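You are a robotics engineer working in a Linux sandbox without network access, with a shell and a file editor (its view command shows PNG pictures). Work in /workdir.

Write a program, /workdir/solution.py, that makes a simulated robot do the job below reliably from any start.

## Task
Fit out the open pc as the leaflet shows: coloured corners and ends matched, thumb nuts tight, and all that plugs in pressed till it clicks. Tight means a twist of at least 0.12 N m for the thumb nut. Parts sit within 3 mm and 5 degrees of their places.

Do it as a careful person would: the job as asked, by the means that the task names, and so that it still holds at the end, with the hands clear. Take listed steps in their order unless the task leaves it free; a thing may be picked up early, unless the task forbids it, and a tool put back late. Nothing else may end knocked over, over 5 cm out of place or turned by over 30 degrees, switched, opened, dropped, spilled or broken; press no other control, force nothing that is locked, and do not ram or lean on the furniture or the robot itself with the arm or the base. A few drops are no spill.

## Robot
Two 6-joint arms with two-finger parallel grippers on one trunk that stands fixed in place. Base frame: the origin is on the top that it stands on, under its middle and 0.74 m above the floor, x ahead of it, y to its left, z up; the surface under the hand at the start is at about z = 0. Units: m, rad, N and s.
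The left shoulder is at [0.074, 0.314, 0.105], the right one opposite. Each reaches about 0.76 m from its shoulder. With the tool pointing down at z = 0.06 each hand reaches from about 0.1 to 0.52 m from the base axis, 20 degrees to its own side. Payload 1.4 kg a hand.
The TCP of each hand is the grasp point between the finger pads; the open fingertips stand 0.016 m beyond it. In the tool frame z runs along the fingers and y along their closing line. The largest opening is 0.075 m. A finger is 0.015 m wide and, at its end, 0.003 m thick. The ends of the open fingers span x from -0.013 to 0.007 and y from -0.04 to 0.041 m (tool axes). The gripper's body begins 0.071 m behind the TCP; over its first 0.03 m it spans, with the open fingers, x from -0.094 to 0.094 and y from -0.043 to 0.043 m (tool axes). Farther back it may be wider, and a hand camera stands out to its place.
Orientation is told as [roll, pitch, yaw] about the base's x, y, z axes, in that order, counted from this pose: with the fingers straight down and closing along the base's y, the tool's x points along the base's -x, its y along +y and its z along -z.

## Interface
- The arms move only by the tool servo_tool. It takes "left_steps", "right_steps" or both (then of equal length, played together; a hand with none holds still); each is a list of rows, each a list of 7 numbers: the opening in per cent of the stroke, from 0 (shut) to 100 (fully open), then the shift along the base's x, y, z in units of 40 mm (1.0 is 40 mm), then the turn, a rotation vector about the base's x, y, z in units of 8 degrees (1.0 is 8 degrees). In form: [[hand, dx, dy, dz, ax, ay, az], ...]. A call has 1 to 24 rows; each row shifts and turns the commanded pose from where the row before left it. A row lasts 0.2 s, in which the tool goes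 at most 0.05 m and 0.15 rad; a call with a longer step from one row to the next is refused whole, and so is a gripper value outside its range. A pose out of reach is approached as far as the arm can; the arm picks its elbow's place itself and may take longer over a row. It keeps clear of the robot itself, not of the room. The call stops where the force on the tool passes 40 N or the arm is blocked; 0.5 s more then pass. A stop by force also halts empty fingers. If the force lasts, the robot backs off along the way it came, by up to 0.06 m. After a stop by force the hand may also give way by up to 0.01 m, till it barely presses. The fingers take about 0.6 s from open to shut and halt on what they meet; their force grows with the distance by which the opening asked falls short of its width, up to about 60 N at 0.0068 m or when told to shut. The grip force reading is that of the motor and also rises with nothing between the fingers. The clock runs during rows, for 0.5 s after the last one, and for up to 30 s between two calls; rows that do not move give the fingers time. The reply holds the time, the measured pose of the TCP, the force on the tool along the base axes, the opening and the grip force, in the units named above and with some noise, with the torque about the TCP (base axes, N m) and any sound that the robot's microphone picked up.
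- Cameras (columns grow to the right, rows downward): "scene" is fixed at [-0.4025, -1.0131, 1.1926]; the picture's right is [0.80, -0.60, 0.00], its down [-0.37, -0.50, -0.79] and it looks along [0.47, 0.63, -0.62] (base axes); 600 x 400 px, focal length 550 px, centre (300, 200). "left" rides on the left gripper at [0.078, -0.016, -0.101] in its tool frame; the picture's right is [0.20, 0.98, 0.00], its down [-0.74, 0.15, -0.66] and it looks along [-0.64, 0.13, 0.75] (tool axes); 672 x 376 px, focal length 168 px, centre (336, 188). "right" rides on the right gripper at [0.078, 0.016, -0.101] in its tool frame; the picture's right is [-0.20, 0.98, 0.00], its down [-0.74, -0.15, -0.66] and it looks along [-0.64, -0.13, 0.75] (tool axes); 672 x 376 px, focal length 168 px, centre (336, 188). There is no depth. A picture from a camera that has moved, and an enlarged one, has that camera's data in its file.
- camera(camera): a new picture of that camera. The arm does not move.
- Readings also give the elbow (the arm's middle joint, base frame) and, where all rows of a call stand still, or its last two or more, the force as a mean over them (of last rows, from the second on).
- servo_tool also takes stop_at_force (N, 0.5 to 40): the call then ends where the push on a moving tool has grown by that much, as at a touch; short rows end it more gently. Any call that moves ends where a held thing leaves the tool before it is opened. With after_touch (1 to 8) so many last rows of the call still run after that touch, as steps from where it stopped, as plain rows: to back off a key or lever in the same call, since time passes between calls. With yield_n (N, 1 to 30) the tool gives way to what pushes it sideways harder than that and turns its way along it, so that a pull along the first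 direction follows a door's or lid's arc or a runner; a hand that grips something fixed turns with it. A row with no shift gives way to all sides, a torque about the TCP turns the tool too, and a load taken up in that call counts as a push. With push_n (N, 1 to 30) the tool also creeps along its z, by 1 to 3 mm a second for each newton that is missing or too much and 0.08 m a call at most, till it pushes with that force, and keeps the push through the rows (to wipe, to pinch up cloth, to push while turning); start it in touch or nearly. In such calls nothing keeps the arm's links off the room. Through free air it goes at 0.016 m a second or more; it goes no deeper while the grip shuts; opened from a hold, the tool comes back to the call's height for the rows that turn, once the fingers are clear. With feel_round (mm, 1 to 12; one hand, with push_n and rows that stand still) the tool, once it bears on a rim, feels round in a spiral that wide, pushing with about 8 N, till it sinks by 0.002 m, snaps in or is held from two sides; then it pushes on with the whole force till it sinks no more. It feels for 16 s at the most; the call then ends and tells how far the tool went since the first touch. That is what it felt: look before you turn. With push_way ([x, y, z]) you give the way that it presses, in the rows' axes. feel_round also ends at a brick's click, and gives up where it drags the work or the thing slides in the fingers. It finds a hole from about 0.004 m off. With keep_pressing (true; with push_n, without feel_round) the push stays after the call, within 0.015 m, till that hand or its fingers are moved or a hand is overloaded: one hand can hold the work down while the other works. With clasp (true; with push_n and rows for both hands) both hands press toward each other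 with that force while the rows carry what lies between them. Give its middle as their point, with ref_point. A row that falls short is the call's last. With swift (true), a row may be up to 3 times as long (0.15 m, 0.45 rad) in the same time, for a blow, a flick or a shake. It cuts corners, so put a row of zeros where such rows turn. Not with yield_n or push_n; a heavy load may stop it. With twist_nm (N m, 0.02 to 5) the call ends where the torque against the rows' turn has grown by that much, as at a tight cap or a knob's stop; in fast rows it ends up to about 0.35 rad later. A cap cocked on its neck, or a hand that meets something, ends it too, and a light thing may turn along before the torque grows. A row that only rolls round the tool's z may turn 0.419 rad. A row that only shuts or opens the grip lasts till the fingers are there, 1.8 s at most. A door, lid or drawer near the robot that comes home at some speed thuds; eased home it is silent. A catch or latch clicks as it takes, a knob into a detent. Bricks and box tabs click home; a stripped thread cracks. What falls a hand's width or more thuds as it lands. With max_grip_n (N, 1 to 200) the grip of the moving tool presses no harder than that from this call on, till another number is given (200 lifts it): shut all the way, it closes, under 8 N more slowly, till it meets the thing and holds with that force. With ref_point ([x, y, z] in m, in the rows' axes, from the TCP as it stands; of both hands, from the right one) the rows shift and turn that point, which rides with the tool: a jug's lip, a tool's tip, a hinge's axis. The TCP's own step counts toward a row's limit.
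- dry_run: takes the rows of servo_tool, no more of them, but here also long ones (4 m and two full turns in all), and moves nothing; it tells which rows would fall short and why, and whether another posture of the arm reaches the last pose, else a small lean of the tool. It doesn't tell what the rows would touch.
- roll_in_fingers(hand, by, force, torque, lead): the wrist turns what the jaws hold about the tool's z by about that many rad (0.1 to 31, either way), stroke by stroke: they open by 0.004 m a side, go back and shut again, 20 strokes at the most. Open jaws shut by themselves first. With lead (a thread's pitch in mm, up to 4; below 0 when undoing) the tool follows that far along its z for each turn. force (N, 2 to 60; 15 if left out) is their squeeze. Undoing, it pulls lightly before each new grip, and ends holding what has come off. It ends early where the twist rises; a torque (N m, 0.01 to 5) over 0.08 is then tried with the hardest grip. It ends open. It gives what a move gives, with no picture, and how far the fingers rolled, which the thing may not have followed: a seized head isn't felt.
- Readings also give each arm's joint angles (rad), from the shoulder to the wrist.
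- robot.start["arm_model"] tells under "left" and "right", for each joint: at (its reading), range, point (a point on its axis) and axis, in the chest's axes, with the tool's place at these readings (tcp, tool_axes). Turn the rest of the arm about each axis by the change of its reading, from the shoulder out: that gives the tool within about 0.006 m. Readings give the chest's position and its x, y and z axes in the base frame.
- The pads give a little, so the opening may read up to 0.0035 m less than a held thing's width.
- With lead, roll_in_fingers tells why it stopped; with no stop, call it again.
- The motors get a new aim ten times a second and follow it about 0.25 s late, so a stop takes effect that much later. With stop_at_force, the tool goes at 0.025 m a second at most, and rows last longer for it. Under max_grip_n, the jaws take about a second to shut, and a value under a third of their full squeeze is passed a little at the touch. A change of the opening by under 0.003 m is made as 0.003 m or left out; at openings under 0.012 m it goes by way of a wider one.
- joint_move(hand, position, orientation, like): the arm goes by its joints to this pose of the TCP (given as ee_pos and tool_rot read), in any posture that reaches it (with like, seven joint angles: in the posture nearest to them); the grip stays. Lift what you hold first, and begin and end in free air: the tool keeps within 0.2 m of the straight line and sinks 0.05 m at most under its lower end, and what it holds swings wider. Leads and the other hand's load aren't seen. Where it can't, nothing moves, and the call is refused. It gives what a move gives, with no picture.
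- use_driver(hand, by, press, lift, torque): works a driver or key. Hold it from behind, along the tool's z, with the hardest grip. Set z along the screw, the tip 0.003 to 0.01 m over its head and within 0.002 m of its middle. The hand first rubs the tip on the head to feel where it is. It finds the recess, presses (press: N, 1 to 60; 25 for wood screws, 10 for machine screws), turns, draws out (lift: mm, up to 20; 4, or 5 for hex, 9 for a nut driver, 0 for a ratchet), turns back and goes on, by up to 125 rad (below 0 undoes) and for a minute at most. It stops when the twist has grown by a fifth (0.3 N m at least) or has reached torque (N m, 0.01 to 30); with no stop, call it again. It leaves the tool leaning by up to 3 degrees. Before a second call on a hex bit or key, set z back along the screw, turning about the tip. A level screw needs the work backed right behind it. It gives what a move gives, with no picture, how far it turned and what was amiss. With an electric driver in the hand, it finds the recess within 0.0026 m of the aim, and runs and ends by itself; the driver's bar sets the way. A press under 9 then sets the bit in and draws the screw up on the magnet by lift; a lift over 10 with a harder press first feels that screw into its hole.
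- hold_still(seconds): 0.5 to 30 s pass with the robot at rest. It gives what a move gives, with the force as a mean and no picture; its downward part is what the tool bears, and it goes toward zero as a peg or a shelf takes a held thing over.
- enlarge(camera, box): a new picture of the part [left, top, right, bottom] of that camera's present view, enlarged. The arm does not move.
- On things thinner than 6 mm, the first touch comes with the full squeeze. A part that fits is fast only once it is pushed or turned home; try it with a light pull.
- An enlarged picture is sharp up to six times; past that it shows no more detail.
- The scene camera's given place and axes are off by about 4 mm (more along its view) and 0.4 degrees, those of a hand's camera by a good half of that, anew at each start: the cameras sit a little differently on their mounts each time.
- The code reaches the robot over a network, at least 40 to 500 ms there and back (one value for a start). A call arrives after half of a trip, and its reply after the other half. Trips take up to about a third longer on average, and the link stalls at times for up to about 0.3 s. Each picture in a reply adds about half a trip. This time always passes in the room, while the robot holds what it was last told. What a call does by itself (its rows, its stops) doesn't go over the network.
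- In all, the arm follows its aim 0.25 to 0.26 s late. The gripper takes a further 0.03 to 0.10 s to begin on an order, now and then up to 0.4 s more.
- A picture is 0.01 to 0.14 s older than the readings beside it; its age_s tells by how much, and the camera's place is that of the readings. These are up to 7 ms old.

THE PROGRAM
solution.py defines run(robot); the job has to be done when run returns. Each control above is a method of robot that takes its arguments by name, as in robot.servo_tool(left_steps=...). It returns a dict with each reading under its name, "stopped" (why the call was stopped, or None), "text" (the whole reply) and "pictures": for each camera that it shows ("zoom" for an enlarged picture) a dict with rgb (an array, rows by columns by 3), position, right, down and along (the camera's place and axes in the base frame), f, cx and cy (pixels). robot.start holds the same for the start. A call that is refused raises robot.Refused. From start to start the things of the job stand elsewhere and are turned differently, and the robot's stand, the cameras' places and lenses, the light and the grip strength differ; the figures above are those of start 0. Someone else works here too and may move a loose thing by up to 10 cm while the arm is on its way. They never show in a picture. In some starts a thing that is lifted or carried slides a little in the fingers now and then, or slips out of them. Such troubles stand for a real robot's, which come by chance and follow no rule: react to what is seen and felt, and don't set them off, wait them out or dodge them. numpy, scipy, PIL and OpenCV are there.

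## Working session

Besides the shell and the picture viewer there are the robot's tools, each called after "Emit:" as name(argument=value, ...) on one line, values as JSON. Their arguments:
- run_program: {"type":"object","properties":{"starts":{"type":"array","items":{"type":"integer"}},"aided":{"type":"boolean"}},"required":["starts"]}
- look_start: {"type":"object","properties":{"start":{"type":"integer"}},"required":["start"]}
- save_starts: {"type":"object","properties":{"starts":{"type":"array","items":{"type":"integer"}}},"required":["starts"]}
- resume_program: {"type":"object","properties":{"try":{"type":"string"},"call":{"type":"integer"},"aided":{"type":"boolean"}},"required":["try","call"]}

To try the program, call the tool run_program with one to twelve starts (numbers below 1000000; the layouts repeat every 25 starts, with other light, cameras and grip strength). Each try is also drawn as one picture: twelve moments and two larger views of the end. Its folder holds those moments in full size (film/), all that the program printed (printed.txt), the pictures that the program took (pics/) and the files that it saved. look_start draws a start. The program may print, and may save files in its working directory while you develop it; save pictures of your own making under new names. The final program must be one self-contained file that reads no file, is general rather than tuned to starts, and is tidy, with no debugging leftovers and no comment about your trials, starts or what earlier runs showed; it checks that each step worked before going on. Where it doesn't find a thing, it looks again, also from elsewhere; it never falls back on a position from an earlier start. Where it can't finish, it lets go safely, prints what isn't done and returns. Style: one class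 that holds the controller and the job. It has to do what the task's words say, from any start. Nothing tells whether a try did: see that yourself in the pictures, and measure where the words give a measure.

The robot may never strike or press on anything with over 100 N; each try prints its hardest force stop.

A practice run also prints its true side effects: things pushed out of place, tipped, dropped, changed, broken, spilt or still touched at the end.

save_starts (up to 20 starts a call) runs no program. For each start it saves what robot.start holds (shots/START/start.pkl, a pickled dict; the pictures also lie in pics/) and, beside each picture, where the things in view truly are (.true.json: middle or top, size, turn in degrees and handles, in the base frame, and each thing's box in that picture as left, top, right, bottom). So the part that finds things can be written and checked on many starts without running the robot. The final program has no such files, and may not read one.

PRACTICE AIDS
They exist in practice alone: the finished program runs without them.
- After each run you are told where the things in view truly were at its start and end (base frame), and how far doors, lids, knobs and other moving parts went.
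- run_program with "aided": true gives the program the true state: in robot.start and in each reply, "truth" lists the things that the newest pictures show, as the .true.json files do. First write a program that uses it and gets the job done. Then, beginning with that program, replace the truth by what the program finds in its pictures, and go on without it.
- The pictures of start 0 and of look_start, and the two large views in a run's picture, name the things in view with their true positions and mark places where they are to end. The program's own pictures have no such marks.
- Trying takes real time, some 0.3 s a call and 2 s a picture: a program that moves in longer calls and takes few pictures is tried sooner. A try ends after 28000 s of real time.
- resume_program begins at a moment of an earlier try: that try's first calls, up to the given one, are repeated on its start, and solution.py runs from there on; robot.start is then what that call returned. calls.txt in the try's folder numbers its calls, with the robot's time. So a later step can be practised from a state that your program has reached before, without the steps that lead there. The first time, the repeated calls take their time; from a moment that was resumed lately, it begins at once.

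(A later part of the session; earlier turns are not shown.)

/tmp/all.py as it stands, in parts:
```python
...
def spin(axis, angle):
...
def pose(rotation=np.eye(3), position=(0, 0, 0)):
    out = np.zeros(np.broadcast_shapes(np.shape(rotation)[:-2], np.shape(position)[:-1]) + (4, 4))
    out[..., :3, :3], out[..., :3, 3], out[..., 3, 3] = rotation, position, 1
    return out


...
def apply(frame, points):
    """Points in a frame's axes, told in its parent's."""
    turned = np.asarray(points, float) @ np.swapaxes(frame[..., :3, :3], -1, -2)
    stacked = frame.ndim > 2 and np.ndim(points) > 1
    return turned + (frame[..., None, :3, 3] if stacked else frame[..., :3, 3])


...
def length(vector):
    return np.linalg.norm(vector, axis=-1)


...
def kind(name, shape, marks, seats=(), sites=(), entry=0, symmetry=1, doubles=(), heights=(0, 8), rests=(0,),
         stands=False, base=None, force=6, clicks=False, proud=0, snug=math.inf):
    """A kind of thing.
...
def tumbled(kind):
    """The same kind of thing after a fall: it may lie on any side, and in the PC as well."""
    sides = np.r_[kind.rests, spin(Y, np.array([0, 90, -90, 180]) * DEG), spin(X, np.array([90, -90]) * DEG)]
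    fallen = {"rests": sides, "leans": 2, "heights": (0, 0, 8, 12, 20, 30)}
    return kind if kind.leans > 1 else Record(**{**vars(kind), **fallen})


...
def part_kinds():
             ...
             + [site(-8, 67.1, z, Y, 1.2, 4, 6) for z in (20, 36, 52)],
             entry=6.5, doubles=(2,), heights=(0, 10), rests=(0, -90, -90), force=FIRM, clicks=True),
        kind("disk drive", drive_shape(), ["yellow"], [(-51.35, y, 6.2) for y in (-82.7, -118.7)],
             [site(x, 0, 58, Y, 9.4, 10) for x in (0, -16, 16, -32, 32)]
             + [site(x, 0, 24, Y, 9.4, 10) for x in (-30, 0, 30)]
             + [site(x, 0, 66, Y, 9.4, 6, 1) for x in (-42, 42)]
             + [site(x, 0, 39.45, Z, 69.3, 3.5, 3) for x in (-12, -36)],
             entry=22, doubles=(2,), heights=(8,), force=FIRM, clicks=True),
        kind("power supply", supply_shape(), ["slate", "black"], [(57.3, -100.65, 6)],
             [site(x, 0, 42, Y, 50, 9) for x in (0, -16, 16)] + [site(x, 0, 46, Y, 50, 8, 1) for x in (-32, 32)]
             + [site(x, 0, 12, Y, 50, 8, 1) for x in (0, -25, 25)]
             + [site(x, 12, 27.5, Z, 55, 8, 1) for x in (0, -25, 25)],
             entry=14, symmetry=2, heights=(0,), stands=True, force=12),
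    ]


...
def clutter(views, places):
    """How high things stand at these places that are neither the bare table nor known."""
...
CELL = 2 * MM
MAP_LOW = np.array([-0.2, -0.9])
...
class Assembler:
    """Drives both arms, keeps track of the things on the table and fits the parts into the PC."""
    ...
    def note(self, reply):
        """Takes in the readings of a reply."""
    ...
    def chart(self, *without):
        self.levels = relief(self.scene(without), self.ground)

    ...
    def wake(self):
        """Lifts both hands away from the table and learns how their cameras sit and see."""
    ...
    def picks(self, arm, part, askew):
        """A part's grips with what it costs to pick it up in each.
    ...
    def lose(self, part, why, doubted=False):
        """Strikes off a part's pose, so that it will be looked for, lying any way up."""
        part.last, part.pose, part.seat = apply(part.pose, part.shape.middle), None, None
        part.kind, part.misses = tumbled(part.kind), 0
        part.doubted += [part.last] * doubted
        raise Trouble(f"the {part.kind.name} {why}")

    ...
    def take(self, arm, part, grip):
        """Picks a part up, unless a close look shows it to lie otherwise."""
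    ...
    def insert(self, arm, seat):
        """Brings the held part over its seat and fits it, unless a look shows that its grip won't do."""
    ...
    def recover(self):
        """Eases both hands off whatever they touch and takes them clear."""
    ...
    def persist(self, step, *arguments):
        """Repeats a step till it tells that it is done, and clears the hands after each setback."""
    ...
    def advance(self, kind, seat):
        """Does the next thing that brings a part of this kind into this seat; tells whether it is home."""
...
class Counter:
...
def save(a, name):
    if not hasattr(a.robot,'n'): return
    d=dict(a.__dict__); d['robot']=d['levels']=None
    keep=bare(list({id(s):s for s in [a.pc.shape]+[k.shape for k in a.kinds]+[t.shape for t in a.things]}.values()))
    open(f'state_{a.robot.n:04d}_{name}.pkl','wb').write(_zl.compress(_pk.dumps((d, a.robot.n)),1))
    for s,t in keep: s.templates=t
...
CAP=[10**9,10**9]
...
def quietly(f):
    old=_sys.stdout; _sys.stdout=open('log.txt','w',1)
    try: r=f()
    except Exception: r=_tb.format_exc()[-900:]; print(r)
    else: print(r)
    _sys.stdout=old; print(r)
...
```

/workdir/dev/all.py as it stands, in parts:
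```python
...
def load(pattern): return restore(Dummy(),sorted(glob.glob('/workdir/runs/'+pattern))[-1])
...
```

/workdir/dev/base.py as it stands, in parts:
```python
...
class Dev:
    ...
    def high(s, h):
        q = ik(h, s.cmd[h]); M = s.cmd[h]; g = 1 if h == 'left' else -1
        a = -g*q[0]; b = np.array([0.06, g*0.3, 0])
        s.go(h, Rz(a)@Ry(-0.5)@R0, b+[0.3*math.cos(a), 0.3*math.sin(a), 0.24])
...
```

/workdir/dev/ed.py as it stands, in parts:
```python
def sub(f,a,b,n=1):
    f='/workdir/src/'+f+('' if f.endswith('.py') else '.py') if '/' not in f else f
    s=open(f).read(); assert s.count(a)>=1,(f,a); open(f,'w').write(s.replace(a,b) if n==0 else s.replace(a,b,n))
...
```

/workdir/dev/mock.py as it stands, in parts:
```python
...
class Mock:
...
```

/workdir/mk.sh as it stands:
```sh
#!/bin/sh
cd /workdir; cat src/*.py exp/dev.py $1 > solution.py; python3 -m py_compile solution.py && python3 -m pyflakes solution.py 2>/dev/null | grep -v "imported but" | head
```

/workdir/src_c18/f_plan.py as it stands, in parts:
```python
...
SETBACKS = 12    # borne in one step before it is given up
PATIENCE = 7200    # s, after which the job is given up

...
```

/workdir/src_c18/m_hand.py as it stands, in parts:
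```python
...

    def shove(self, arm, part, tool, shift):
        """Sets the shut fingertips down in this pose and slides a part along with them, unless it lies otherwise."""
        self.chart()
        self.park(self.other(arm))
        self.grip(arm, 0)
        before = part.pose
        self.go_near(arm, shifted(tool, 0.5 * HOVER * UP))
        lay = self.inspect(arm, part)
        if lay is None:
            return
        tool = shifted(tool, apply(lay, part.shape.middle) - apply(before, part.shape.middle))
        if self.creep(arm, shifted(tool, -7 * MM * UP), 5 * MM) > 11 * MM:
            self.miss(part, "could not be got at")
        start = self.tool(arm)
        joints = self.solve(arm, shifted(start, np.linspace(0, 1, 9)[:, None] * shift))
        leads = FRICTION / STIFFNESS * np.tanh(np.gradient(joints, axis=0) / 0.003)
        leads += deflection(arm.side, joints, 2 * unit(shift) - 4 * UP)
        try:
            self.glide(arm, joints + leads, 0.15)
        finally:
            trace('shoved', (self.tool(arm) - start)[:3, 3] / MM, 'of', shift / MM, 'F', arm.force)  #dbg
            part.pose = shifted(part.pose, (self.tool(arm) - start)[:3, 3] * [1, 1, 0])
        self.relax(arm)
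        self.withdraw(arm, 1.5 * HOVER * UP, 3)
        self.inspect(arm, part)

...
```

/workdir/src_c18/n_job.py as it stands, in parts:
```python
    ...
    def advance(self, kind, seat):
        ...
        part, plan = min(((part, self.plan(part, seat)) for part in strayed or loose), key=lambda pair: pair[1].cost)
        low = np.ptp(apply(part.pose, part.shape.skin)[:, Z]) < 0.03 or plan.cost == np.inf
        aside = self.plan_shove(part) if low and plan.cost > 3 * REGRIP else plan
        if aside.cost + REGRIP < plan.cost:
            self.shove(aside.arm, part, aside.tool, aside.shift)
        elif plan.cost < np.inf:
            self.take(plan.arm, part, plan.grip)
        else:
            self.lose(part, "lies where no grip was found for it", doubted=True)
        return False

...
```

```bash
cd /workdir && python3 - <<'E'
import sys; sys.path.insert(0,'dev')
from ed import *
sub('n_job','''            self.lose(part, "lies where no grip was found for it", doubted=True)
''','''            self.fetch(part)
''')
sub('m_hand','''    def shove(self, arm, part, tool, shift):''','''    def fetch(self, part):
        """Picks a part up in any grip, so that it can be put down where it is handier."""
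        self.chart(part)
        arm, grips = min(((arm, self.picks(arm, part, True)) for arm in self.arms), key=lambda pair: pair[1].cost.min())
        if np.isinf(grips.cost.min()):
            self.lose(part, "lies where no grip was found for it", doubted=True)
        self.take(arm, part, grips[grips.cost.argmin()])

    def shove(self, arm, part, tool, shift):''')
sub('f_plan','PATIENCE = 7200','PATIENCE = 9000')
E
sed -n 50,80p dev/mock.py | cut -c1-240; grep -n "def look_for" -A32 src/i_find.py | cut -c1-150 | head -60
```

```text
        h=cast(v,[(sh,inverse(E)@f) for sh,f in scene],px); P=PAINT_TABLE[np.where(h.thing<0,1,np.where(h.paint==0,2,h.paint))]
        b=P[:,0]+.25*(h.normal@E[:3,:3].T)@[.5,.3,.8]; g=b-(P[:,1]+P[:,2])/3
        rgb=np.clip((np.exp(np.c_[g+P[:,1],g,g+P[:,2]])*1.08-.08)*x.white,0,255).reshape(L.size[1],L.size[0],3).astype(np.uint8)
        C=s.cmd[x.name]@x.given_mount
        return dict(pictures=dict(zoom=dict(rgb=rgb,f=v.f,cx=v.centre[0],cy=v.centre[1],position=C[:3,3],along=C[:3,2],down=C[:3,1])))
def mocked(pattern):
    a=load(pattern); m=Mock(a); a.robot=Counter(m); a.note(m.start)
    for x in a.arms: x.aim=m.cmd[x.name]
    os.makedirs('/tmp/mock',exist_ok=True); os.chdir('/tmp/mock'); return a,m
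98:    def look_for(self, part):
99-        """Looks for a part that is missing: near its last place, then at what is unknown, and then all over."""
100-        around = lambda radius: lambda points: self.workable(points) & (length((points - part.last)[..., :2]) < radius)
101-        unknown = relief([], self.ground - self.fixtures)
102-        cluttered = lambda points: self.workable(points) & (room_over(unknown, points * [1, 1, 0] + 3 * MM * UP) < 0)
103-        stages = [(around(0.12), 4), (around(0.25), 6)] * (part.last is not None)
104-        stages += [(cluttered, 6), (self.workable, 12)]
105-        views, refuted, best = [], [], Record(pose=None, merit=0.12)
106-        for thing in self.present() if part.last is not None else []:
107-            if thing.kind and len(thing.kind.seats) and thing.seat is None and thing.merit < 0.22:
108-                thing.pose = None if around(0.05)(apply(thing.pose, thing.shape.middle)) else thing.pose
109-        self.chart()
110-        for where, stops in stages:
111-            places = self.work_area(0.015 if where is cluttered else 0.03, part.kind.leans > 1)
112-            if best.merit > 0.2 or not where(places).any():
113-                continue
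114-            views += self.prepare(self.survey(places[where(places)], stops))
115-            keep_views(self, views, part)  #dbg
116-            for _ in range(2 * bool(views)):
117-                seen = self.spot(views, part, self.workable if where is cluttered else where, refuted)
118-                trace('look_for', part.kind.name, stops, *([seen.pose[:3, 3] / MM, 'up', seen.pose[Z, :3], 'merit %.2f' % seen.merit] if seen else
119-                if seen is None:
120-                    break
121-                if seen.merit < 0.35:
122-                    refuted.append(apply(seen.pose, part.shape.middle))
123-                    seen = self.look_closer(part, seen.pose) or best
124-                    trace('  closer', *([seen.pose[:3, 3] / MM, 'up', seen.pose[Z, :3], 'merit %.2f' % seen.merit] if seen is not best else ['noth
125-                best = max(best, seen, key=lambda sighting: sighting.merit)
126-                if best.merit > 0.2:
127-                    break
128-        part.pose, part.merit = best.pose, best.merit
129-        if part.pose is None:
130-            part.kind = tumbled(part.kind)
--
137:    def look_for_pc(self):
138-        """Finds the PC anew after it was not seen at its place."""
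139-        corners = np.array([(x, y, 0.03) for x in np.linspace(-0.15, 0.15, 7) for y in np.linspace(-0.2, 0.2, 9)])
140-        views = self.survey(apply(self.pc.pose, corners), 3)
141-        self.move_pc(self.find_pc(views, self.pc.pose))
142-        self.pc.astray = False
143-
144-    def map_clutter(self, views, seen):
145-        """Raises the ground outside the work area, and at the places seen where unknown things stand."""
146-        cells = np.stack(np.meshgrid(*[np.arange(0, n, 2) for n in MAP_SIZE], indexing="ij"), -1)
147-        places = np.dstack([MAP_LOW + (cells + 1) * CELL, 0 * cells[..., 0]])
148-        heights = np.where(self.workable(places) | (np.abs(places[..., Y]) < 0.25), self.clutter * ~seen(places), 0.09)
149-        free = seen(places) & (room_over(relief(self.scene(), self.fixtures), places + 6 * MM * UP, 9) > 8 * MM)
150-        heights[free] = clutter([view.sketch for view in views], places[free])
151-        heights = cv2.morphologyEx(np.float32(heights), cv2.MORPH_OPEN, np.ones((2, 2)))
152-        self.clutter = cv2.morphologyEx(heights, cv2.MORPH_CLOSE, np.ones((3, 3)))
153-        self.ground = np.maximum(self.fixtures, np.kron(self.clutter, np.ones((2, 2), np.float32)))
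154-        self.chart()
```

```bash
cd /workdir && cat > /tmp/k5.py <<'E'
exec(open('/workdir/dev/mock.py').read())
a=load('042_start36/state_*after_1_0*'); k=a.kinds[2]; seat=k.seats[3]; a.setbacks=[]; a.random=np.random.default_rng(int(sys.argv[1]))
N=[p for p in a.things if p.kind and p.kind.name==k.name]
p=max(N,key=lambda p:p.pose[0,3]); psu=[t for t in a.things if t.kind and t.kind.name=='power supply'][0]
for t in N:
    if t is not p: t.kind=Record(**{**vars(t.kind),'name':'spare'})
off=apply(psu.pose,psu.shape.middle)-[.519,.106,.028]
p.pose=pose(spin(Y,math.pi),np.array([.631,.099,p.shape.high[2]])+off*[1,1,0]); p.kind=tumbled(p.kind)
m=Mock(a); a.robot=Counter(m); a.note(m.start)
for x in a.arms: x.aim=m.cmd[x.name]
os.makedirs('/tmp/mock',exist_ok=True); os.chdir('/tmp/mock'); CAP[0]=260
try: a.persist(lambda: a.advance(k,seat) if p.seat is None else True); print('DONE',a.robot.n)
except Exception as e: print('END',repr(e))
E
(python3 /tmp/k5.py 1 > /tmp/o1.txt 2>&1 &  python3 /tmp/k5.py 2 > /tmp/o2.txt 2>&1; wait); for f in /tmp/o1.txt /tmp/o2.txt; do grep -v "gauge\|register" $f | cut -c1-150 | head -36; echo; done
```

```text
[0] plan thumb nut holds [0, 0] ends [0.4 inf] cost inf
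[0] plan thumb nut holds [7, 0] ends [0.4 inf] cost inf
[0] shove thumb nut cost inf
[7] inspect thumb nut found 0.78 merit 0.64 [-0.  -0.  -0.  -0.5  1.1 -0.2] at [633.4 106.3  38.2] rivals 0.97
[15] load thumb nut views 1 found 0.67 width 10.1 [ 0.  -1.9 -0.   1.6 -1.6 -1.2]
[15] plan thumb nut holds [1] ends [0.4 inf] cost inf
[19] load thumb nut views 1 found 0.60 width 10.1 [ 0.  -0.3 -0.   0.1 -0.1 -0.1]
[27] plan thumb nut holds [24, 24] ends [0.4 inf] cost 5.5 right hand_over
[32] inspect thumb nut found 0.62 merit 0.52 [-0.7  2.9 -0.3 -2.9 -1.5  0.8] at [161.   -8.3  33.2] rivals 1.00
[40] load thumb nut views 1 found 0.67 width 9.8 [-0.   2.9 -0.   0.4 -0.5  0.2]
[40] plan thumb nut holds [1] ends [0.4 inf] cost 5.2 right hand_over
[47] load thumb nut views 2 found 0.68 width 9.8 [-0.   0.1 -0.  -0.  -0.   0. ]
[50] offer found 0.53 [-0.1 -0.1 -0.  -0.8  0.7  0.2]
[53] offer found 0.53 [-0.1 -0.1  0.1  1.1 -0.4  0.8]
[61] load thumb nut views 1 found 0.89 width 15.3 [-0.  -0.4 -0.  -0.   0.  -0. ]
[61] plan thumb nut holds [1] ends [0.4 inf] cost 0.7 left insert
[68] load thumb nut views 2 found 0.89 width 15.3 [-0.   0.2 -0.  -0.2  0.2  0.2]
[71] load thumb nut views 2 found 0.90 width 15.3 [-0.  -0.1 -0.   0.   0.  -0.1]
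[78] touch aimed [0. 0.] 
[78]   seen [ 0.  0. -0. -0.  0. -3.] height -3.0 F [0 0 0] 
[80] load thumb nut views 2 found 0.89 width 15.3 [-0.  -0.  -0.   0.9 -0.  -7. ]
[80]   seen [ 0.  -0.   0.1  0.3 -0.8  3.8] height 3.8 F [0 0 0] in
[81]    press 8 moved [  9.1  -5.5 -15.9] F [0 0 0]
[81] pressed 8 F [0 0 0] silent
[86] seated thumb nut  views 2 found 0.92 [  0.8   0.7   0.4  -9.6   6.5 -18.8]
[90] seated thumb nut again views 2 found 0.92 [  0.8   0.7   0.4  -9.6   6.4 -18.9]
Trying again: the thumb nut does not sit well.
[92] anchored [ 0.  0. -0. -0.  0.  0.] F [0 0 0]
[95] anchored [ 0. -0.  0. -0. -0. -0.] F [0 0 0]
[96] plan thumb nut holds [3, 0] ends [0.5 inf] cost 2.5 left insert
[100] inspect thumb nut found 0.80 merit 0.64 [ 0.  -0.1 -0.2  0.3 -0.7 -0.1] at [389.2 378.2  10.8] rivals 0.90
[108] load thumb nut views 1 found 0.81 width 15.3 [ 0.   1.  -0.  -0.9 -0.   0.9]
[108] plan thumb nut holds [1] ends [0.6 inf] cost 0.7 left insert
[116] load thumb nut views 2 found 0.92 width 15.3 [ 0.  -0.1 -0.   0.6 -0.1 -0.8]
[119] load thumb nut views 2 found 0.83 width 15.3 [ 0.   0.7 -0.  -0.4  0.1  0.6]
[127] touch aimed [0. 0.] 

[0] plan thumb nut holds [0, 0] ends [0.4 inf] cost inf
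[0] plan thumb nut holds [8, 0] ends [0.4 inf] cost inf
[0] shove thumb nut cost inf
[7] inspect thumb nut found 0.76 merit 0.62 [-0.1  0.  -0.1 -0.5  1.1  0.2] at [633.4 106.4  37.8] rivals 0.99
[16] closed width 11.0 for 10.8
[18] load thumb nut views 1 found 0.09 width 11.0 [ 0.  -0.2 -0.  -1.1 -0.2  0.9]
[21] load thumb nut views 2 found 0.37 width 11.0 [ 0.   2.3 -0.  -0.9 -2.2  0.6]
[21] plan thumb nut holds [1] ends [0.4 inf] cost inf
[26] load thumb nut views 1 found 0.22 width 11.0 [ 0.  -0.3 -0.  -1.6 -0.2  1.3]
[29] load thumb nut views 2 found 0.46 width 11.0 [-0.  -0.4  0.   0.7 -2.7 -1.9]
[37] plan thumb nut holds [17, 21] ends [0.4 inf] cost 5.6 right hand_over
[42] inspect thumb nut found 0.79 merit 0.67 [ 4.9  3.7  0.3 -2.7  3.1  0.2] at [119.1  -4.9  34.1] rivals 1.01
[50] closed width 11.0 for 10.8
[52] load thumb nut views 1 found 0.36 width 11.0 [-0.  -0.3  0.  -0.2  1.4  0. ]
[52] plan thumb nut holds [1] ends [0.4 inf] cost 5.4 right hand_over
[58] load thumb nut views 2 found 0.41 width 11.0 [-0.   3.4  0.  -1.3  0.4  0.1]
[61] offer found 0.59 [ 0.2  0.4 -0.3 -0.5  0.  -1.6]
[65] offer found 0.61 [ 0.1  0.2 -0.  -1.   0.1  1.1]
[73] load thumb nut views 1 found 0.35 width 15.6 [ 0.  -3.  -0.   0.6 -1.2 -2.8]
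[73] plan thumb nut holds [1] ends [0.4 inf] cost 0.4 left insert
[80] load thumb nut views 2 found 0.74 width 15.6 [-0.  -2.7  0.  -0.1  1.2  2.2]
[83] load thumb nut views 2 found 0.65 width 15.6 [ 0.   0.6 -0.  -0.5  0.3  0.7]
[91] touch aimed [0. 0.] 
[91]   seen [-0.  0. -0.  0. -0. -3.] height -3.0 F [0 0 0] 
[93] load thumb nut views 2 found 0.69 width 15.6 [ 0.   0.  -0.  -0.3 -0.1 -6.3]
[93]   seen [-0.   0.  -0.2  0.6  1.1  3.2] height 3.2 F [0 0 0] in
[94]    press 8 moved [ -6.3  14.  -15.8] F [0 0 0]
[94] pressed 8 F [0 0 0] silent
[99] seated thumb nut  views 2 found 0.91 [ -2.2   0.7  -0.3  -4.8 -15.6 -18. ]
[103] seated thumb nut again views 2 found 0.93 [ -2.    0.6  -0.3  -4.8 -15.6 -18. ]
Trying again: the thumb nut does not sit well.
[105] anchored [-0. -0.  0. -0.  0.  0.] F [0 0 0]
[108] anchored [-0. -0. -0. -0.  0. -0.] F [0 0 0]
[109] plan thumb nut holds [4, 0] ends [0.7 inf] cost 2.3 left insert
[113] inspect thumb nut found 0.82 merit 0.69 [ 0.  -0.1  0.2 -0.4 -0.6  0. ] at [372.2 399.   11.8] rivals 0.97
[121] load thumb nut views 1 found 0.66 width 15.4 [-0.   1.6  0.  -1.1 -1.   0.7]
```

```bash
cd /workdir && grep -n "robot.start" src/*.py | cut -c1-170; grep -n "def __init__" -A42 src/g_robot.py | cut -c1-150; grep -n "def wake" -A22 src/*.py | cut -d- -f2- | cut -c1-150; sed -n 676,700p runs/059_start86/calls.txt | paste - - - -; grep -n "def take_stock" -A40 src/i_find.py | cut -c1-150
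```

```text
src/g_robot.py:19:                            load=None, opening=STROKE, joints=unchain(side, read_pose(robot.start, name)), white=None)
src/g_robot.py:24:        self.note(robot.start)
src/g_robot.py:26:            arm.aim = read_pose(robot.start, arm.name)
src/g_robot.py:27:            whole = robot.start["pictures"][arm.name]
15:    def __init__(self, robot):
16-        self.robot = robot
17-        self.random = np.random.default_rng(0)
18-        self.arms = [Record(name=name, side=side, offsets=np.zeros(6), play=np.zeros(6), trim=np.zeros(6),
19-                            load=None, opening=STROKE, joints=unchain(side, read_pose(robot.start, name)), white=None)
20-                     for name, side in (("left", 1), ("right", -1))]
21-        self.clicks = 0    # heard so far, less the pops of what came out again
22-        self.attempt = None    # the arm last sent to work, and its joint angles there
23-        self.setbacks = []    # the attempts that failed in the step at hand
24-        self.note(robot.start)
25-        for arm in self.arms:
26-            arm.aim = read_pose(robot.start, arm.name)
27-            whole = robot.start["pictures"][arm.name]
28-            arm.given_mount = arm.mount = inverse(arm.aim) @ camera_pose(whole)
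29-            arm.lens = Record(f=whole["f"], centre=np.array([whole["cx"], whole["cy"]]),
30-                              size=np.array(whole["rgb"].shape[1::-1]))
31-        self.stand = np.eye(4)
32-        self.pc = Record(kind=None, shape=pc_shape(), pose=None, astray=False)
33-        self.kinds = part_kinds()
34-        self.things = []
35-        self.fixtures = relief([(fixtures_shape(), np.eye(4))], np.zeros(MAP_SIZE))[..., 0] * np.float32(1e-4)
36-        self.clutter = np.zeros(MAP_SIZE // 2, np.float32)
37-        self.ground = self.fixtures
38-        self.levels = None
39-
40-    # ------------------------------------------------------------ where the arms are
41-
42-    def note(self, reply):
43-        """Takes in the readings of a reply."""
44-        for arm in self.arms:
45-            joints = read_joints(reply, arm.name, arm.side)
46-            arm.play = np.clip(arm.play - (joints - arm.joints), -PLAY, PLAY)
47-            arm.joints = joints
48-            arm.width = reply[arm.name + "_gripper_width"]
49-            arm.force = np.array(reply[arm.name + "_wrist_force"])
50-            arm.torque = np.array(reply[arm.name + "_ft_torque"])
51-        self.time = reply["time_s"]
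52-        self.clicks += str(reply.get("heard")).count("snap") - str(reply.get("heard")).count("pop")
53-        return reply
54-
55-    def other(self, arm):
56-        return self.arms[arm is self.arms[0]]
57-
src/h_calib.py:4:    def wake(self):
5-        """Lifts both hands away from the table and learns how their cameras sit and see."""
6-        self.chart()
7-        for arm in self.arms:
8-            ready = self.posture(arm, 0, 0.24, 0.24, 0.45)
9-            self.glide(arm, [arm.joints + [0, -0.3, 0.2, 0, 0, 0], ready])
10-            self.anchor(arm)
11-            self.note(self.robot.hold_still(seconds=1.0))
12-            whole = self.robot.camera(camera=arm.name)["pictures"][arm.name]
13-            arm.given_mount = arm.mount = inverse(chain(arm.side, arm.joints).tool) @ camera_pose(whole)
14-
15-    def sweep(self, arm, headings):
16-        """Pictures of the table from a ring of high postures; they also tell its colour."""
17-        views = []
18-        for heading in headings:
19-            self.travel(arm, self.posture(arm, heading, 0.24, 0.24, 0.45), rest=1)
20-            views += self.panorama(arm)
21-        self.park(arm)
22-        arm.white = table_colour(views)
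23-        return [Record(**{**vars(view), "white": arm.white}) for view in views]
24-
25-    def panorama(self, arm):
26-        return [self.picture(arm, arm.lens.size * [column, 0.25], 2) for column in (0.28, 0.72)]
676 1600.0 s servo_tool	677 1600.1 s enlarge	678 1600.2 s enlarge	679 1604.0 s servo_tool
680 1604.0 s enlarge	681 1604.1 s enlarge	682 1609.6 s servo_tool	683 1612.6 s servo_tool
684 1612.7 s enlarge	685 1612.7 s enlarge	686 1618.2 s servo_tool	687 1623.5 s servo_tool
688 1624.3 s servo_tool	689 1624.4 s enlarge	690 1624.5 s enlarge	691 1631.3 s servo_tool
692 1634.9 s servo_tool	693 1634.9 s enlarge	694 1637.5 s servo_tool	695 1637.6 s enlarge
696 1640.4 s servo_tool	697 1640.4 s enlarge	698 1644.7 s servo_tool	699 1644.8 s enlarge
700 1646.8 s servo_tool			
41:    def take_stock(self, first_views):
42-        """Looks over the work area and enters the parts, their holders and whatever else stands there."""
43-        for view in first_views:
44-            view.tool = self.links(view.arm, view.joints).tool
45-            view.pose, view.own[0] = view.tool @ view.arm.mount, (view.own[0][0], view.tool)
46-        views = self.survey(self.work_area(0.03), 12) + first_views
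47-        keep_views(self, views, None)  #dbg
48-        self.things = []
49-        self.find_leaflets(views)
50-        self.prepare(views)
51-        wanted = [kind for kind in self.kinds for _ in kind.seats]
52-        wanted.sort(key=lambda kind: (SEARCH_ORDER.index(kind.marks[0]), -length(kind.shape.high - kind.shape.low)))
53-        sought = [Record(kind=kind, shape=kind.shape, pose=None, merit=0, last=None, doubted=[], misses=0, seat=None)
54-                  for kind in holder_kinds() + wanted]
55-        self.things += sought
56-        for sure in (0.01, 0.22):
57-            for thing in (thing for thing in sought if thing.merit < sure):
58-                seen = self.spot(views, thing, self.workable)
59-                if seen and seen.merit > thing.merit:
60-                    thing.pose, thing.merit = seen.pose, seen.merit
61-                for view in views if thing.merit else []:
62-                    cover(view.sketch, [(thing.shape, thing.pose)])
63-            for holder in self.holders():
64-                self.settle_holder(views, holder)
65-        self.map_clutter(views, self.workable)
66-
67-    def holders(self):
68-        return [thing for thing in self.present() if thing.kind and not len(thing.kind.seats)]
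69-
70-    def settle_holder(self, views, holder):
71-        """Lets the parts that wait in a holder tell which way round it lies."""
72-        told = [level(part.pose @ inverse(home)) for part in self.present() if part.kind
73-                for home in homes_of(holder, part)]
74-        frames = np.array([holder.pose] + told)
75-        corners = apply(frames, [holder.shape.low, holder.shape.high])
76-        votes = (length(corners[:, None] - corners).max(-1) < 0.015).sum(1)
77-        seen = weigh(views, holder.kind, frames[votes.argmax()], self.scene([holder]))
78-        holder.pose = bedded(holder.kind, seen.pose)
79-
80-    def spot(self, views, thing, allowed, refuted=()):
81-        """The likeliest sighting of a missing thing in these views, away from the refuted places, or None."""
```

```bash
cd /workdir && cat > exp/t9.py <<'E'
def go(robot):
    c=Counter(robot); c.start=dict(robot.start); c.start['pictures']={n:robot.camera(camera=n)['pictures'][n] for n in ('left','right')}
    a=CUR[0]=Assembler(c); a.wake(); a.persist(a.get_ready)
    k=a.kinds[2]; of=lambda k:[t for t in a.things if t.kind and t.kind.name==k.name]
    def seated(t,seat): t.seat=seat; t.pose=a.pc.pose@pose(position=seat); t.merit=.4
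    for q in a.kinds[:2]: seated(of(q)[0],q.seats[0])
    free=length(apply(a.pc.pose,k.seats)[:,:2]-[.38,.378]).argmin(); print('free seat',free)
    N=of(k)
    for t,seat in zip(N[:3],np.delete(k.seats,free,0)): seated(t,seat)
    p=N[3]; p.pose=None; p.last=np.array([.631,.105,.019]); p.kind=tumbled(p.kind)
    i,j=((p.last[:2]-MAP_LOW)/CELL/2).astype(int); r=int(.025/CELL/2); a.clutter[i-r:i+r,j-r:j+r]=0
    a.ground=np.maximum(a.fixtures,np.kron(a.clutter,np.ones((2,2),np.float32))); a.chart(); save(a,'stock')
    CAP[0]=a.robot.n+330
    a.persist(lambda: a.advance(k,k.seats[free]) if p.seat is None else True)
    a.recover()
    return 'RESULT seated at %d, setbacks %d'%(a.robot.n,len(a.setbacks))
def run(robot):
    quietly(lambda: go(robot))
E
./mk.sh exp/t9.py; grep -n "^MAP_LOW\|^CELL" src/*.py
```

```text
src/f_map.py:4:CELL = 2 * MM
src/f_map.py:5:MAP_LOW = np.array([-0.2, -0.9])
```

Emit:
resume_program(try="059_start86", call=694)

```text
start 86: the program ran to its end; ended at 2482 s after 449 calls; force stops 0; side effects: none; picture: runs/060_start86/film.png
truly, at the start (base frame, m): processor middle [0.261, 0.146, 0.023], turned -90.0 degrees; large heat sink middle [0.401, 0.146, 0.018], turned -91.0 degrees; white case fan middle [0.257, 0.04, 0.036], turned -90.0 degrees; power supply middle [0.519, 0.106, 0.028], turned 111.0 degrees; thumb nut middle [0.055, 0.167, 0.008], turned 91.0 degrees; thumb nut middle [0.176, 0.298, 0.008], turned -180.0 degrees; thumb nut middle [0.187, 0.133, 0.008], turned 177.0 degrees; thumb nut middle [0.661, 0.1, 0.008], turned -8.0 degrees; red cooler fan middle [0.393, 0.006, 0.008], turned -73.0 degrees; small heat sink middle [0.502, -0.016, 0.01], turned 179.0 degrees; memory module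 middle [0.236, 0.616, 0.029], turned -91.0 degrees; memory module middle [0.28, 0.616, 0.029], turned -91.0 degrees; graphics card middle [0.17, 0.617, 0.008], turned -112.0 degrees; network card middle [0.164, 0.48, 0.006], turned 7.0 degrees; disk drive middle [0.424, 0.615, 0.046], turned -91.0 degrees; disk drive middle [0.47, 0.614, 0.046], turned -91.0 degrees
truly, at the end (base frame, m): large heat sink middle [0.416, 0.415, 0.041], turned -90.0 degrees; white case fan middle [0.257, 0.04, 0.036], turned -90.0 degrees; power supply middle [0.518, 0.107, 0.028], turned 113.0 degrees; thumb nut middle [0.38, 0.453, 0.049], turned 61.0 degrees; thumb nut middle [0.455, 0.453, 0.049], turned -122.0 degrees; thumb nut middle [0.455, 0.378, 0.049], turned -58.0 degrees; thumb nut middle [0.611, 0.119, 0.019], turned 177.0 degrees; red cooler fan middle [0.393, 0.006, 0.008], turned -73.0 degrees; small heat sink middle [0.502, -0.016, 0.01], turned 179.0 degrees; memory module middle [0.236, 0.616, 0.029], turned -91.0 degrees; memory module middle [0.28, 0.616, 0.029], turned -91.0 degrees; graphics card middle [0.17, 0.617, 0.008], turned -112.0 degrees; network card middle [0.164, 0.48, 0.006], turned 7.0 degrees; disk drive middle [0.424, 0.615, 0.046], turned -91.0 degrees; disk drive middle [0.47, 0.614, 0.046], turned -91.0 degrees; plus key cap middle [0.424, -0.081, 0.006], turned -82.0 degrees
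f.ease(arm, np.clip(joints + arm.trim, JOINT_LOW, JOINT_HIGH)))
                         ~~~~~~~~~^^^^^^^^^^^^^^^^^^^^^^^^^^^^^^^^^^^^^^^^^^^^^^^^^^^^^^^^
  File "solution.py", line 2350, in ease
    return self.send(arm, chain(arm.side, start + shares[:, None] * (joints - start)).tool, rest)
           ~~~~~~~~~^^^^^^^^^^^^^^^^^^^^^^^^^^^^^^^^^^^^^^^^^^^^^^^^^^^^^^^^^^^^^^^^^^^^^^^^^^^^^
  File "solution.py", line 1587, in send
    reply = self.note(self.robot.servo_tool(**{arm.name + "_steps": rows[first:first + 24].tolist()},
                      ~~~~~~~~~~~~~~~~~~~~~^^^^^^^^^^^^^^^^^^^^^^^^^^^^^^^^^^^^^^^^^^^^^^^^^^^^^^^^^^
                                            **options))
                                            ^^^^^^^^^^
  File "solution.py", line 3202, in call
    if s.n>min(CAP): raise Budget('calls')
                     ^^^^^^^^^^^^^^^^^^^^^
<run_path>.Budget: calls
```

```bash
cd /workdir && grep -v "gauge\|register\|anchored" runs/060_start86/log.txt | cut -c1-170 | head -120
```

```text
free seat 3
[132] look_for thumb nut 4 [619.5 107.1  38. ] up [-0. -0. -1.] merit 0.27
[142]   closer [619.1 107.4  38. ] up [-0. -0. -1.] merit 0.30
[142] plan thumb nut holds [2, 0] ends [0.4 inf] cost inf
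[142] plan thumb nut holds [13, 0] ends [0.4 inf] cost inf
[142] shove thumb nut cost 10.8 left tip [625.5 125.1   5. ] tilt 34 [ -8.8 -24.5   0. ]
Trying again: there is no clear way for the left arm.
[149] plan thumb nut holds [2, 0] ends [0.4 inf] cost inf
[149] plan thumb nut holds [11, 0] ends [0.4 inf] cost inf
[149] shove thumb nut cost 11.1 right tip [626.4  89.8   5. ] tilt 50 [-15.8  37.8   0. ]
[156] inspect thumb nut found 0.47 merit 0.35 [   1.9   -0.6 -177.7    3.2   -2.7   -1.5] at [615.8 104.9  39.5] rivals 1.00
[172] shoved [-10.6  24.9  -0.4] of [-15.8  37.8   0. ] F [-2.3 -6.3  5.5]
[175] inspect thumb nut found 0.50 merit 0.34 [-0.  -1.1  2.  -1.3 -2.8 -2.4] at [606.8 127.   40.4] rivals 1.03
[175] plan thumb nut holds [2, 0] ends [0.5 inf] cost inf
[175] plan thumb nut holds [11, 0] ends [0.5 inf] cost inf
[175] shove thumb nut cost 11.4 left tip [589.6 134.2   5. ] tilt 35 [19.4 -8.   0. ]
[185] inspect thumb nut found 0.33 merit 0.17 [   2.3    1.3 -179.2   -4.2    1.2   -4.4] at [611.4 128.   42.4] rivals 1.00 0.88
[185] plan thumb nut holds [2, 0] ends [0.4 inf] cost inf
[185] plan thumb nut holds [14, 0] ends [0.4 inf] cost inf
[185] shove thumb nut cost 10.0 left tip [594.3 134.9  13. ] tilt 32 [19.4 -8.   0. ]
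[194] inspect thumb nut found 0.50 merit 0.33 [-0.9 -0.9  0.6  1.3 -2.9  6.2] at [610.5 124.9  39.8] rivals 0.97
[194] plan thumb nut holds [2, 0] ends [0.5 inf] cost inf
[194] plan thumb nut holds [10, 0] ends [0.4 inf] cost inf
[194] shove thumb nut cost 11.3 left tip [593.3 132.4   5. ] tilt 33 [19.4 -8.   0. ]
[204] inspect thumb nut found 0.49 merit 0.33 [-0.4 -1.  -0.1  0.1  0.2 -0.4] at [610.8 125.4  38.4] rivals 0.95
[212] shoved [ 1.3 -0.7 -0.7] of [19.4 -8.   0. ] F [-8.2  3.4  6. ]
[215] inspect thumb nut found 0.46 merit 0.32 [ 0.5 -1.6  0.6  2.2  2.6 -5.2] at [610.3 127.4  43.2] rivals 0.92
[215] plan thumb nut holds [2, 0] ends [0.5 inf] cost inf
[215] plan thumb nut holds [12, 0] ends [0.5 inf] cost inf
[215] shove thumb nut cost 10.7 right tip [607.7 109.1  13. ] tilt 52 [ 4.5 25.6  0. ]
[223] inspect thumb nut found 0.43 merit 0.29 [ -0.    0.  -13.3   2.1  -2.9   8. ] at [608.6 124.4  38. ] rivals 0.98 1.00
[223] plan thumb nut holds [2, 0] ends [0.5 inf] cost inf
[223] plan thumb nut holds [10, 0] ends [0.4 inf] cost inf
[223] shove thumb nut cost 11.4 left tip [590.3 129.3   5. ] tilt 37 [20.3 -5.4  0. ]
[230] inspect thumb nut found 0.38 merit 0.22 [ 0.   0.  88.9 -4.2  2.1  0. ] at [612.9 126.4  38. ] rivals 0.69 1.00
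[239] shoved [ 1.5 -0.6 -0. ] of [20.3 -5.4  0. ] F [-8.2  1.2  6.1]
[242] inspect thumb nut found 0.43 merit 0.29 [ 1.  -1.3  0.4  1.6  3.5 -4.4] at [612.8 129.4  42.4] rivals 0.93 0.78
[242] plan thumb nut holds [2, 0] ends [0.4 inf] cost inf
[242] plan thumb nut holds [13, 0] ends [0.6 inf] cost inf
[242] shove thumb nut cost 10.4 left tip [594.9 134.   13. ] tilt 30 [20.3 -5.4  0. ]
[247] inspect thumb nut found 0.38 merit 0.21 [ 1.1 -1.4  0.1  0.4 -0.1  3.2] at [612.8 129.   42.8] rivals 0.98 0.81
[259] shoved [ 2.  -0.4 -0.2] of [20.3 -5.4  0. ] F [-8.8  2.6  6.5]
[262] inspect thumb nut found 0.46 merit 0.31 [ 1.3 -1.4  0.7  3.4  1.3  2.7] at [611.8 129.6  43.3] rivals 0.96
[262] plan thumb nut holds [2, 0] ends [0.4 inf] cost inf
[262] plan thumb nut holds [14, 0] ends [0.4 inf] cost inf
[262] shove thumb nut cost 10.3 left tip [594.7 136.3  13. ] tilt 31 [19.4 -8.   0. ]
[267] inspect thumb nut found 0.38 merit 0.21 [   1.7    0.8 -136.8   -1.    -0.3    3.6] at [613.3 128.7  42.4] rivals 1.00 0.70
[278] shoved [ 1.5 -0.5 -0. ] of [19.4 -8.   0. ] F [-8.4  3.9  6.5]
[281] inspect thumb nut found 0.45 merit 0.30 [   2.2    1.  -131.6    2.8    1.9    2.8] at [612.3 129.9  43.2] rivals 1.00
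[281] plan thumb nut holds [2, 0] ends [0.5 inf] cost inf
[281] plan thumb nut holds [13, 0] ends [0.5 inf] cost inf
[281] shove thumb nut cost 10.5 left tip [630.3 136.7  13. ] tilt 37 [-19.4  -8.1   0. ]
[290] inspect thumb nut found 0.47 merit 0.31 [ 1.3 -1.2  0.1 -0.1 -0.4  3.4] at [612.9 129.   42.6] rivals 1.00
[300] shoved [-11.3  -3.9  -0.9] of [-19.4  -8.1   0. ] F [5.9 1.  2.9]
[303] inspect thumb nut found 0.39 merit 0.26 [ -89.2  -29.5 -118.1  -33.4  -16.7   28. ] at [635.  107.3  18. ] rivals 0.44 1.00
[303] plan thumb nut holds [1, 0] ends [0.4 inf] cost inf
[303] plan thumb nut holds [3, 2] ends [0.4 inf] cost 10.2 right hand_over
[309] inspect thumb nut found 0.23 merit 0.15 [  39.3 -148.9  -43.9   -7.2   -0.9   24.1] at [620.3 123.3   5.4] rivals 0.04 1.00
Trying again: the thumb nut is not where it was.
[330] look_for thumb nut 4 [612.8 125.9  38. ] up [-0. -0. -1.] merit 0.26
[337]   closer [611.1 128.4   0. ] up [-0. -0.  1.] merit 0.13
[337] look_for thumb nut 4 nothing
[356] look_for thumb nut 6 [642.3 111.    8.2] up [-1.  0.  0.] merit 0.12
[365]   closer [611.3 127.1   0. ] up [-0.  0.  1.] merit 0.13
[365] look_for thumb nut 6 nothing
[384] look_for thumb nut 6 nothing
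[424] look_for thumb nut 12 nothing
[424] plan thumb nut holds [3, 0] ends [0.5 inf] cost 2.2 left insert
[431] inspect thumb nut found 0.44 merit 0.31 [-173.9   46.3   -0.    -0.6    0.6   38. ] at [612.  126.7  38. ] rivals 0.35 1.00
[431] plan thumb nut holds [2, 0] ends [0.6 inf] cost inf
[431] plan thumb nut holds [10, 0] ends [0.6 inf] cost inf
[431] shove thumb nut cost 12.0 left tip [593.7 131.5   5. ] tilt 37 [20.3 -5.4  0. ]
[436] inspect thumb nut found 0.35 merit 0.19 [-0.7 -1.5 -0.3  0.3 -0.2 -4.3] at [611.7 126.7  42.3] rivals 1.00 1.00
[436] plan thumb nut holds [2, 0] ends [0.6 inf] cost inf
[436] plan thumb nut holds [14, 0] ends [0.4 inf] cost inf
[436] shove thumb nut cost 11.0 left tip [607.3 108.   13. ] tilt 22 [ 8. 30.  0.]
[442] inspect thumb nut found 0.42 merit 0.26 [-0.2 -1.5 -0.3  2.4  0.2  2.4] at [610.8 128.5  43.6] rivals 0.92 0.44
f.ease(arm, np.clip(joints + arm.trim, JOINT_LOW, JOINT_HIGH)))
                         ~~~~~~~~~^^^^^^^^^^^^^^^^^^^^^^^^^^^^^^^^^^^^^^^^^^^^^^^^^^^^^^^^
  File "solution.py", line 2350, in ease
    return self.send(arm, chain(arm.side, start + shares[:, None] * (joints - start)).tool, rest)
           ~~~~~~~~~^^^^^^^^^^^^^^^^^^^^^^^^^^^^^^^^^^^^^^^^^^^^^^^^^^^^^^^^^^^^^^^^^^^^^^^^^^^^^
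  File "solution.py", line 1587, in send
    reply = self.note(self.robot.servo_tool(**{arm.name + "_steps": rows[first:first + 24].tolist()},
                      ~~~~~~~~~~~~~~~~~~~~~^^^^^^^^^^^^^^^^^^^^^^^^^^^^^^^^^^^^^^^^^^^^^^^^^^^^^^^^^^
                                            **options))
                                            ^^^^^^^^^^
  File "solution.py", line 3202, in call
    if s.n>min(CAP): raise Budget('calls')
                     ^^^^^^^^^^^^^^^^^^^^^
<run_path>.Budget: calls
```

```bash
cd /workdir && cp runs/059_start88/solution.py solution.py && cmp solution.py src_c18/final_solution.txt && echo same && python3 -m py_compile solution.py && echo compiled && grep -nE "trace\(|#dbg|open\(|pickle|np\.load|imwrite|truth" solution.py | head; wc solution.py; grep -nE "^class |^def " solution.py
```

```text
same
compiled
  3143  20807 171595 solution.py
28:def spin(axis, angle):
39:def exp_rot(vector):
43:def log_rot(matrix):
47:def pose(rotation=np.eye(3), position=(0, 0, 0)):
53:def inverse(frame):
58:def apply(frame, points):
65:def shifted(frame, shift):
69:def level(frame):
74:def nudged(frame, step):
79:def gap(start, end):
85:def length(vector):
89:def unit(vector):
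93:def axes_from(along, across):
100:def doubt(degrees, millimetres):
128:def hull(paint, points):
145:def box(paint, xs, ys, zs):
149:def rod(paint, x, y, rings, sides=16, axis=2):
156:def prism(paint, corners, zs):
160:def walls(paint, xs, ys, zs, thick):
167:def skin(solids, spacing):
179:def body(solids):
195:def joined(shape, extras):
207:def span(middle, half):
211:def pc_shape():
242:def rack_shape():
252:def mat_shape():
261:def leaflet_shape():
268:def processor_shape():
274:def large_sink_shape():
284:def nut_shape():
288:def cooler_fan_shape():
296:def case_fan_shape():
301:def small_sink_shape():
308:def memory_shape():
313:def graphics_shape():
321:def network_shape():
328:def drive_shape():
334:def supply_shape():
341:def site(x, y, z, axis, width, depth, cost=0):
348:def kind(name, shape, marks, seats=(), sites=(), entry=0, symmetry=1, doubles=(), heights=(0, 8), rests=(0,),
366:def tumbled(kind):
374:def part_kinds():
431:def holder_kinds():
436:def homes_of(holder, part):
448:def project(view, points):
454:def rays(view, pixels):
459:def sample(image, pixels):
466:def tones(rgb, white):
473:def likeness(tone, paint):
481:def cast(view, scene, pixels):
510:def outline(view, scene, most=500, spacing=7.0):
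548:def find_edges(view, marks, reach, most=4):
575:def edge_motion(view, frame, marks):
584:def fit(views, shape, guess, spread, others=(), rounds=3, most=400):
622:def settle(motion, offset, merit, prior, drift, unsure, search):
656:def root(information, floor):
661:def on_level(view, pixels, height):
667:def shown(view, points):
673:def table_colour(views):
695:def pixel_grid(size, step):
699:def template(shape, direction):
728:def sketch(view, step=2):
743:def cover(view, scene):
758:def read_layers(view, local):
768:def unhidden(view, points):
773:def resemblance(views, shape, frames, most=4):
808:def hints(views, paint, allowed, random, count):
824:def thin_out(frames, costs, points, count, apart):
834:def search(views, kind, allowed, random, tries=6000):
870:def about(frame, spread):
877:def resting(frame, point, degrees, millimetres):
882:def turned(frame, point, angle):
888:def mistakable(kind, frame):
901:def weigh(views, kind, guess, others, millimetres=4):
925:def credit(kind, seen):
931:def plausible(shape, frame, things):
946:def detect(views, kind, allowed, things, random, likely=(), marked=()):
976:def clutter(views, places):
994:def hunt(sketches, shape, guess, spread, random):
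1006:def home_in(views, shape, guess, spread, others, random, enough=0.45, wide=None, clearly=1.1):
1021:def gauge(view, shape, frame, others):
1036:def gauged(views, shape, guess, spread, others):
1043:def move_view(view, shift):
1048:def register(view, shape, frame, point, others, random):
1057:def bedded(kind, frame, slant=2 * DEG):
1071:def aligned(kind, frame, like):
1093:def shoulder(side):
1097:def chain(side, joints):
1115:def unchain(side, tool):
1134:def sag(side, joints):
1140:def deflection(side, joints, force):
1146:def leeway(joints):
1153:def read_pose(reply, hand):
1158:def read_joints(reply, hand, side):
1167:def camera_pose(picture):
1171:def finger_solids(side, opening):
1181:def fingers_shape(opening):
1185:def palm_solids(side):
1195:def hand_solids(side, opening):
1200:def hand_shape(side, opening):
1205:def hand_skin(side):
1217:def fixtures_shape():
1226:def bone_shape(extent):
1230:def arm_scene(links):
1237:def hand_grids():
1248:def room_to_hand(points, opening):
1259:def grips_of(shape, sites, turns):
1273:def as_grips(rows):
1280:def fingertips(openings):
1286:def hand_points(side, tools, openings):
1291:def room_to_trunk(side, joints, opening):
1305:def room_between(first, second):
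1326:def relief(scene, ground):
1350:def room_over(levels, points, steep=1.0):
1358:def room_beside(solids, points):
1366:def room_along(start, end, points):
1388:def cheapest(costs):
1393:def grip_of(load):
1397:def about_pad(turn):
1402:def slack_of(kind, frame, slide=1):
1409:def holding(load, frame, height):
1414:def varied(grips, costs, count):
1419:def passing_costs(first, second):
1426:def meeting_poses(side):
1435:class Trouble(Exception):
1439:class Impasse(Trouble):
1443:class Assembler:
3142:def run(robot):
```

```bash
cd /workdir && for d in runs/059_start*; do cmp -s $d/solution.py solution.py && echo "$d same"; tail -n 2 $d/printed.txt; done; grep -niE "start [0-9]|trial|earlier run|practice|debug" solution.py | head
```

```text
runs/059_start86 same
Trying again: no thumb nut was found.
Stopped: no thumb nut was found. Not fitted: thumb nut, red cooler fan, small heat sink, case fan, memory module, memory module, network card, graphics card, disk drive, disk drive, power supply.
runs/059_start87 same
Trying again: the small heat sink slipped out of the fingers.
The PC is fitted out.
runs/059_start88 same
The PC is fitted out.
runs/059_start89 same
Trying again: the disk drive was missed by the fingers.
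The PC is fitted out.
runs/059_start90 same
Trying again: the network card was missed by the fingers.
The PC is fitted out.
runs/059_start91 same
The PC is fitted out.
runs/059_start92 same
Trying again: the thumb nut is not where it was.
The PC is fitted out.
runs/059_start93 same
Trying again: the thumb nut is not where it was.
The PC is fitted out.
runs/059_start94 same
Trying again: the memory module jammed and was drawn out again.
The PC is fitted out.
runs/059_start95 same
The PC is fitted out.
runs/059_start96 same
Trying again: the graphics card is not where it was.
The PC is fitted out.
runs/059_start97 same
Trying again: the thumb nut was missed by the fingers.
The PC is fitted out.
630:        trial = np.array(list(itertools.product(grid, grid))) @ (root @ modes[:, -2:]).T
632:        miss = offset[some] - (trial @ motion[some].T)[..., None]
636:        steps = np.r_[steps, trial[tops[np.argsort(-score.ravel()[tops])[:4]]]]
2130:            trials = part.kind.grips[index]
2131:            trials.pose = nudged(trials.pose @ pose(position=PAD), steps) @ pose(position=-PAD)
2132:            trials.cost += 2 + (length(steps[:, :3]) / (14 * DEG)) ** 2
2133:            near = np.nonzero(self.reach(arm, self.solve(arm, part.pose @ trials.pose)) > 0.03)[0][:2500]
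2134:            index, trials = index[near], self.raised(part.pose, trials[near])
2135:            points = apply(inverse(trials.pose), part.kind.skin)
2137:                tight = room_to_hand(points, trials.opening[:, None]).min(1, initial=1) < 2 * MM
```

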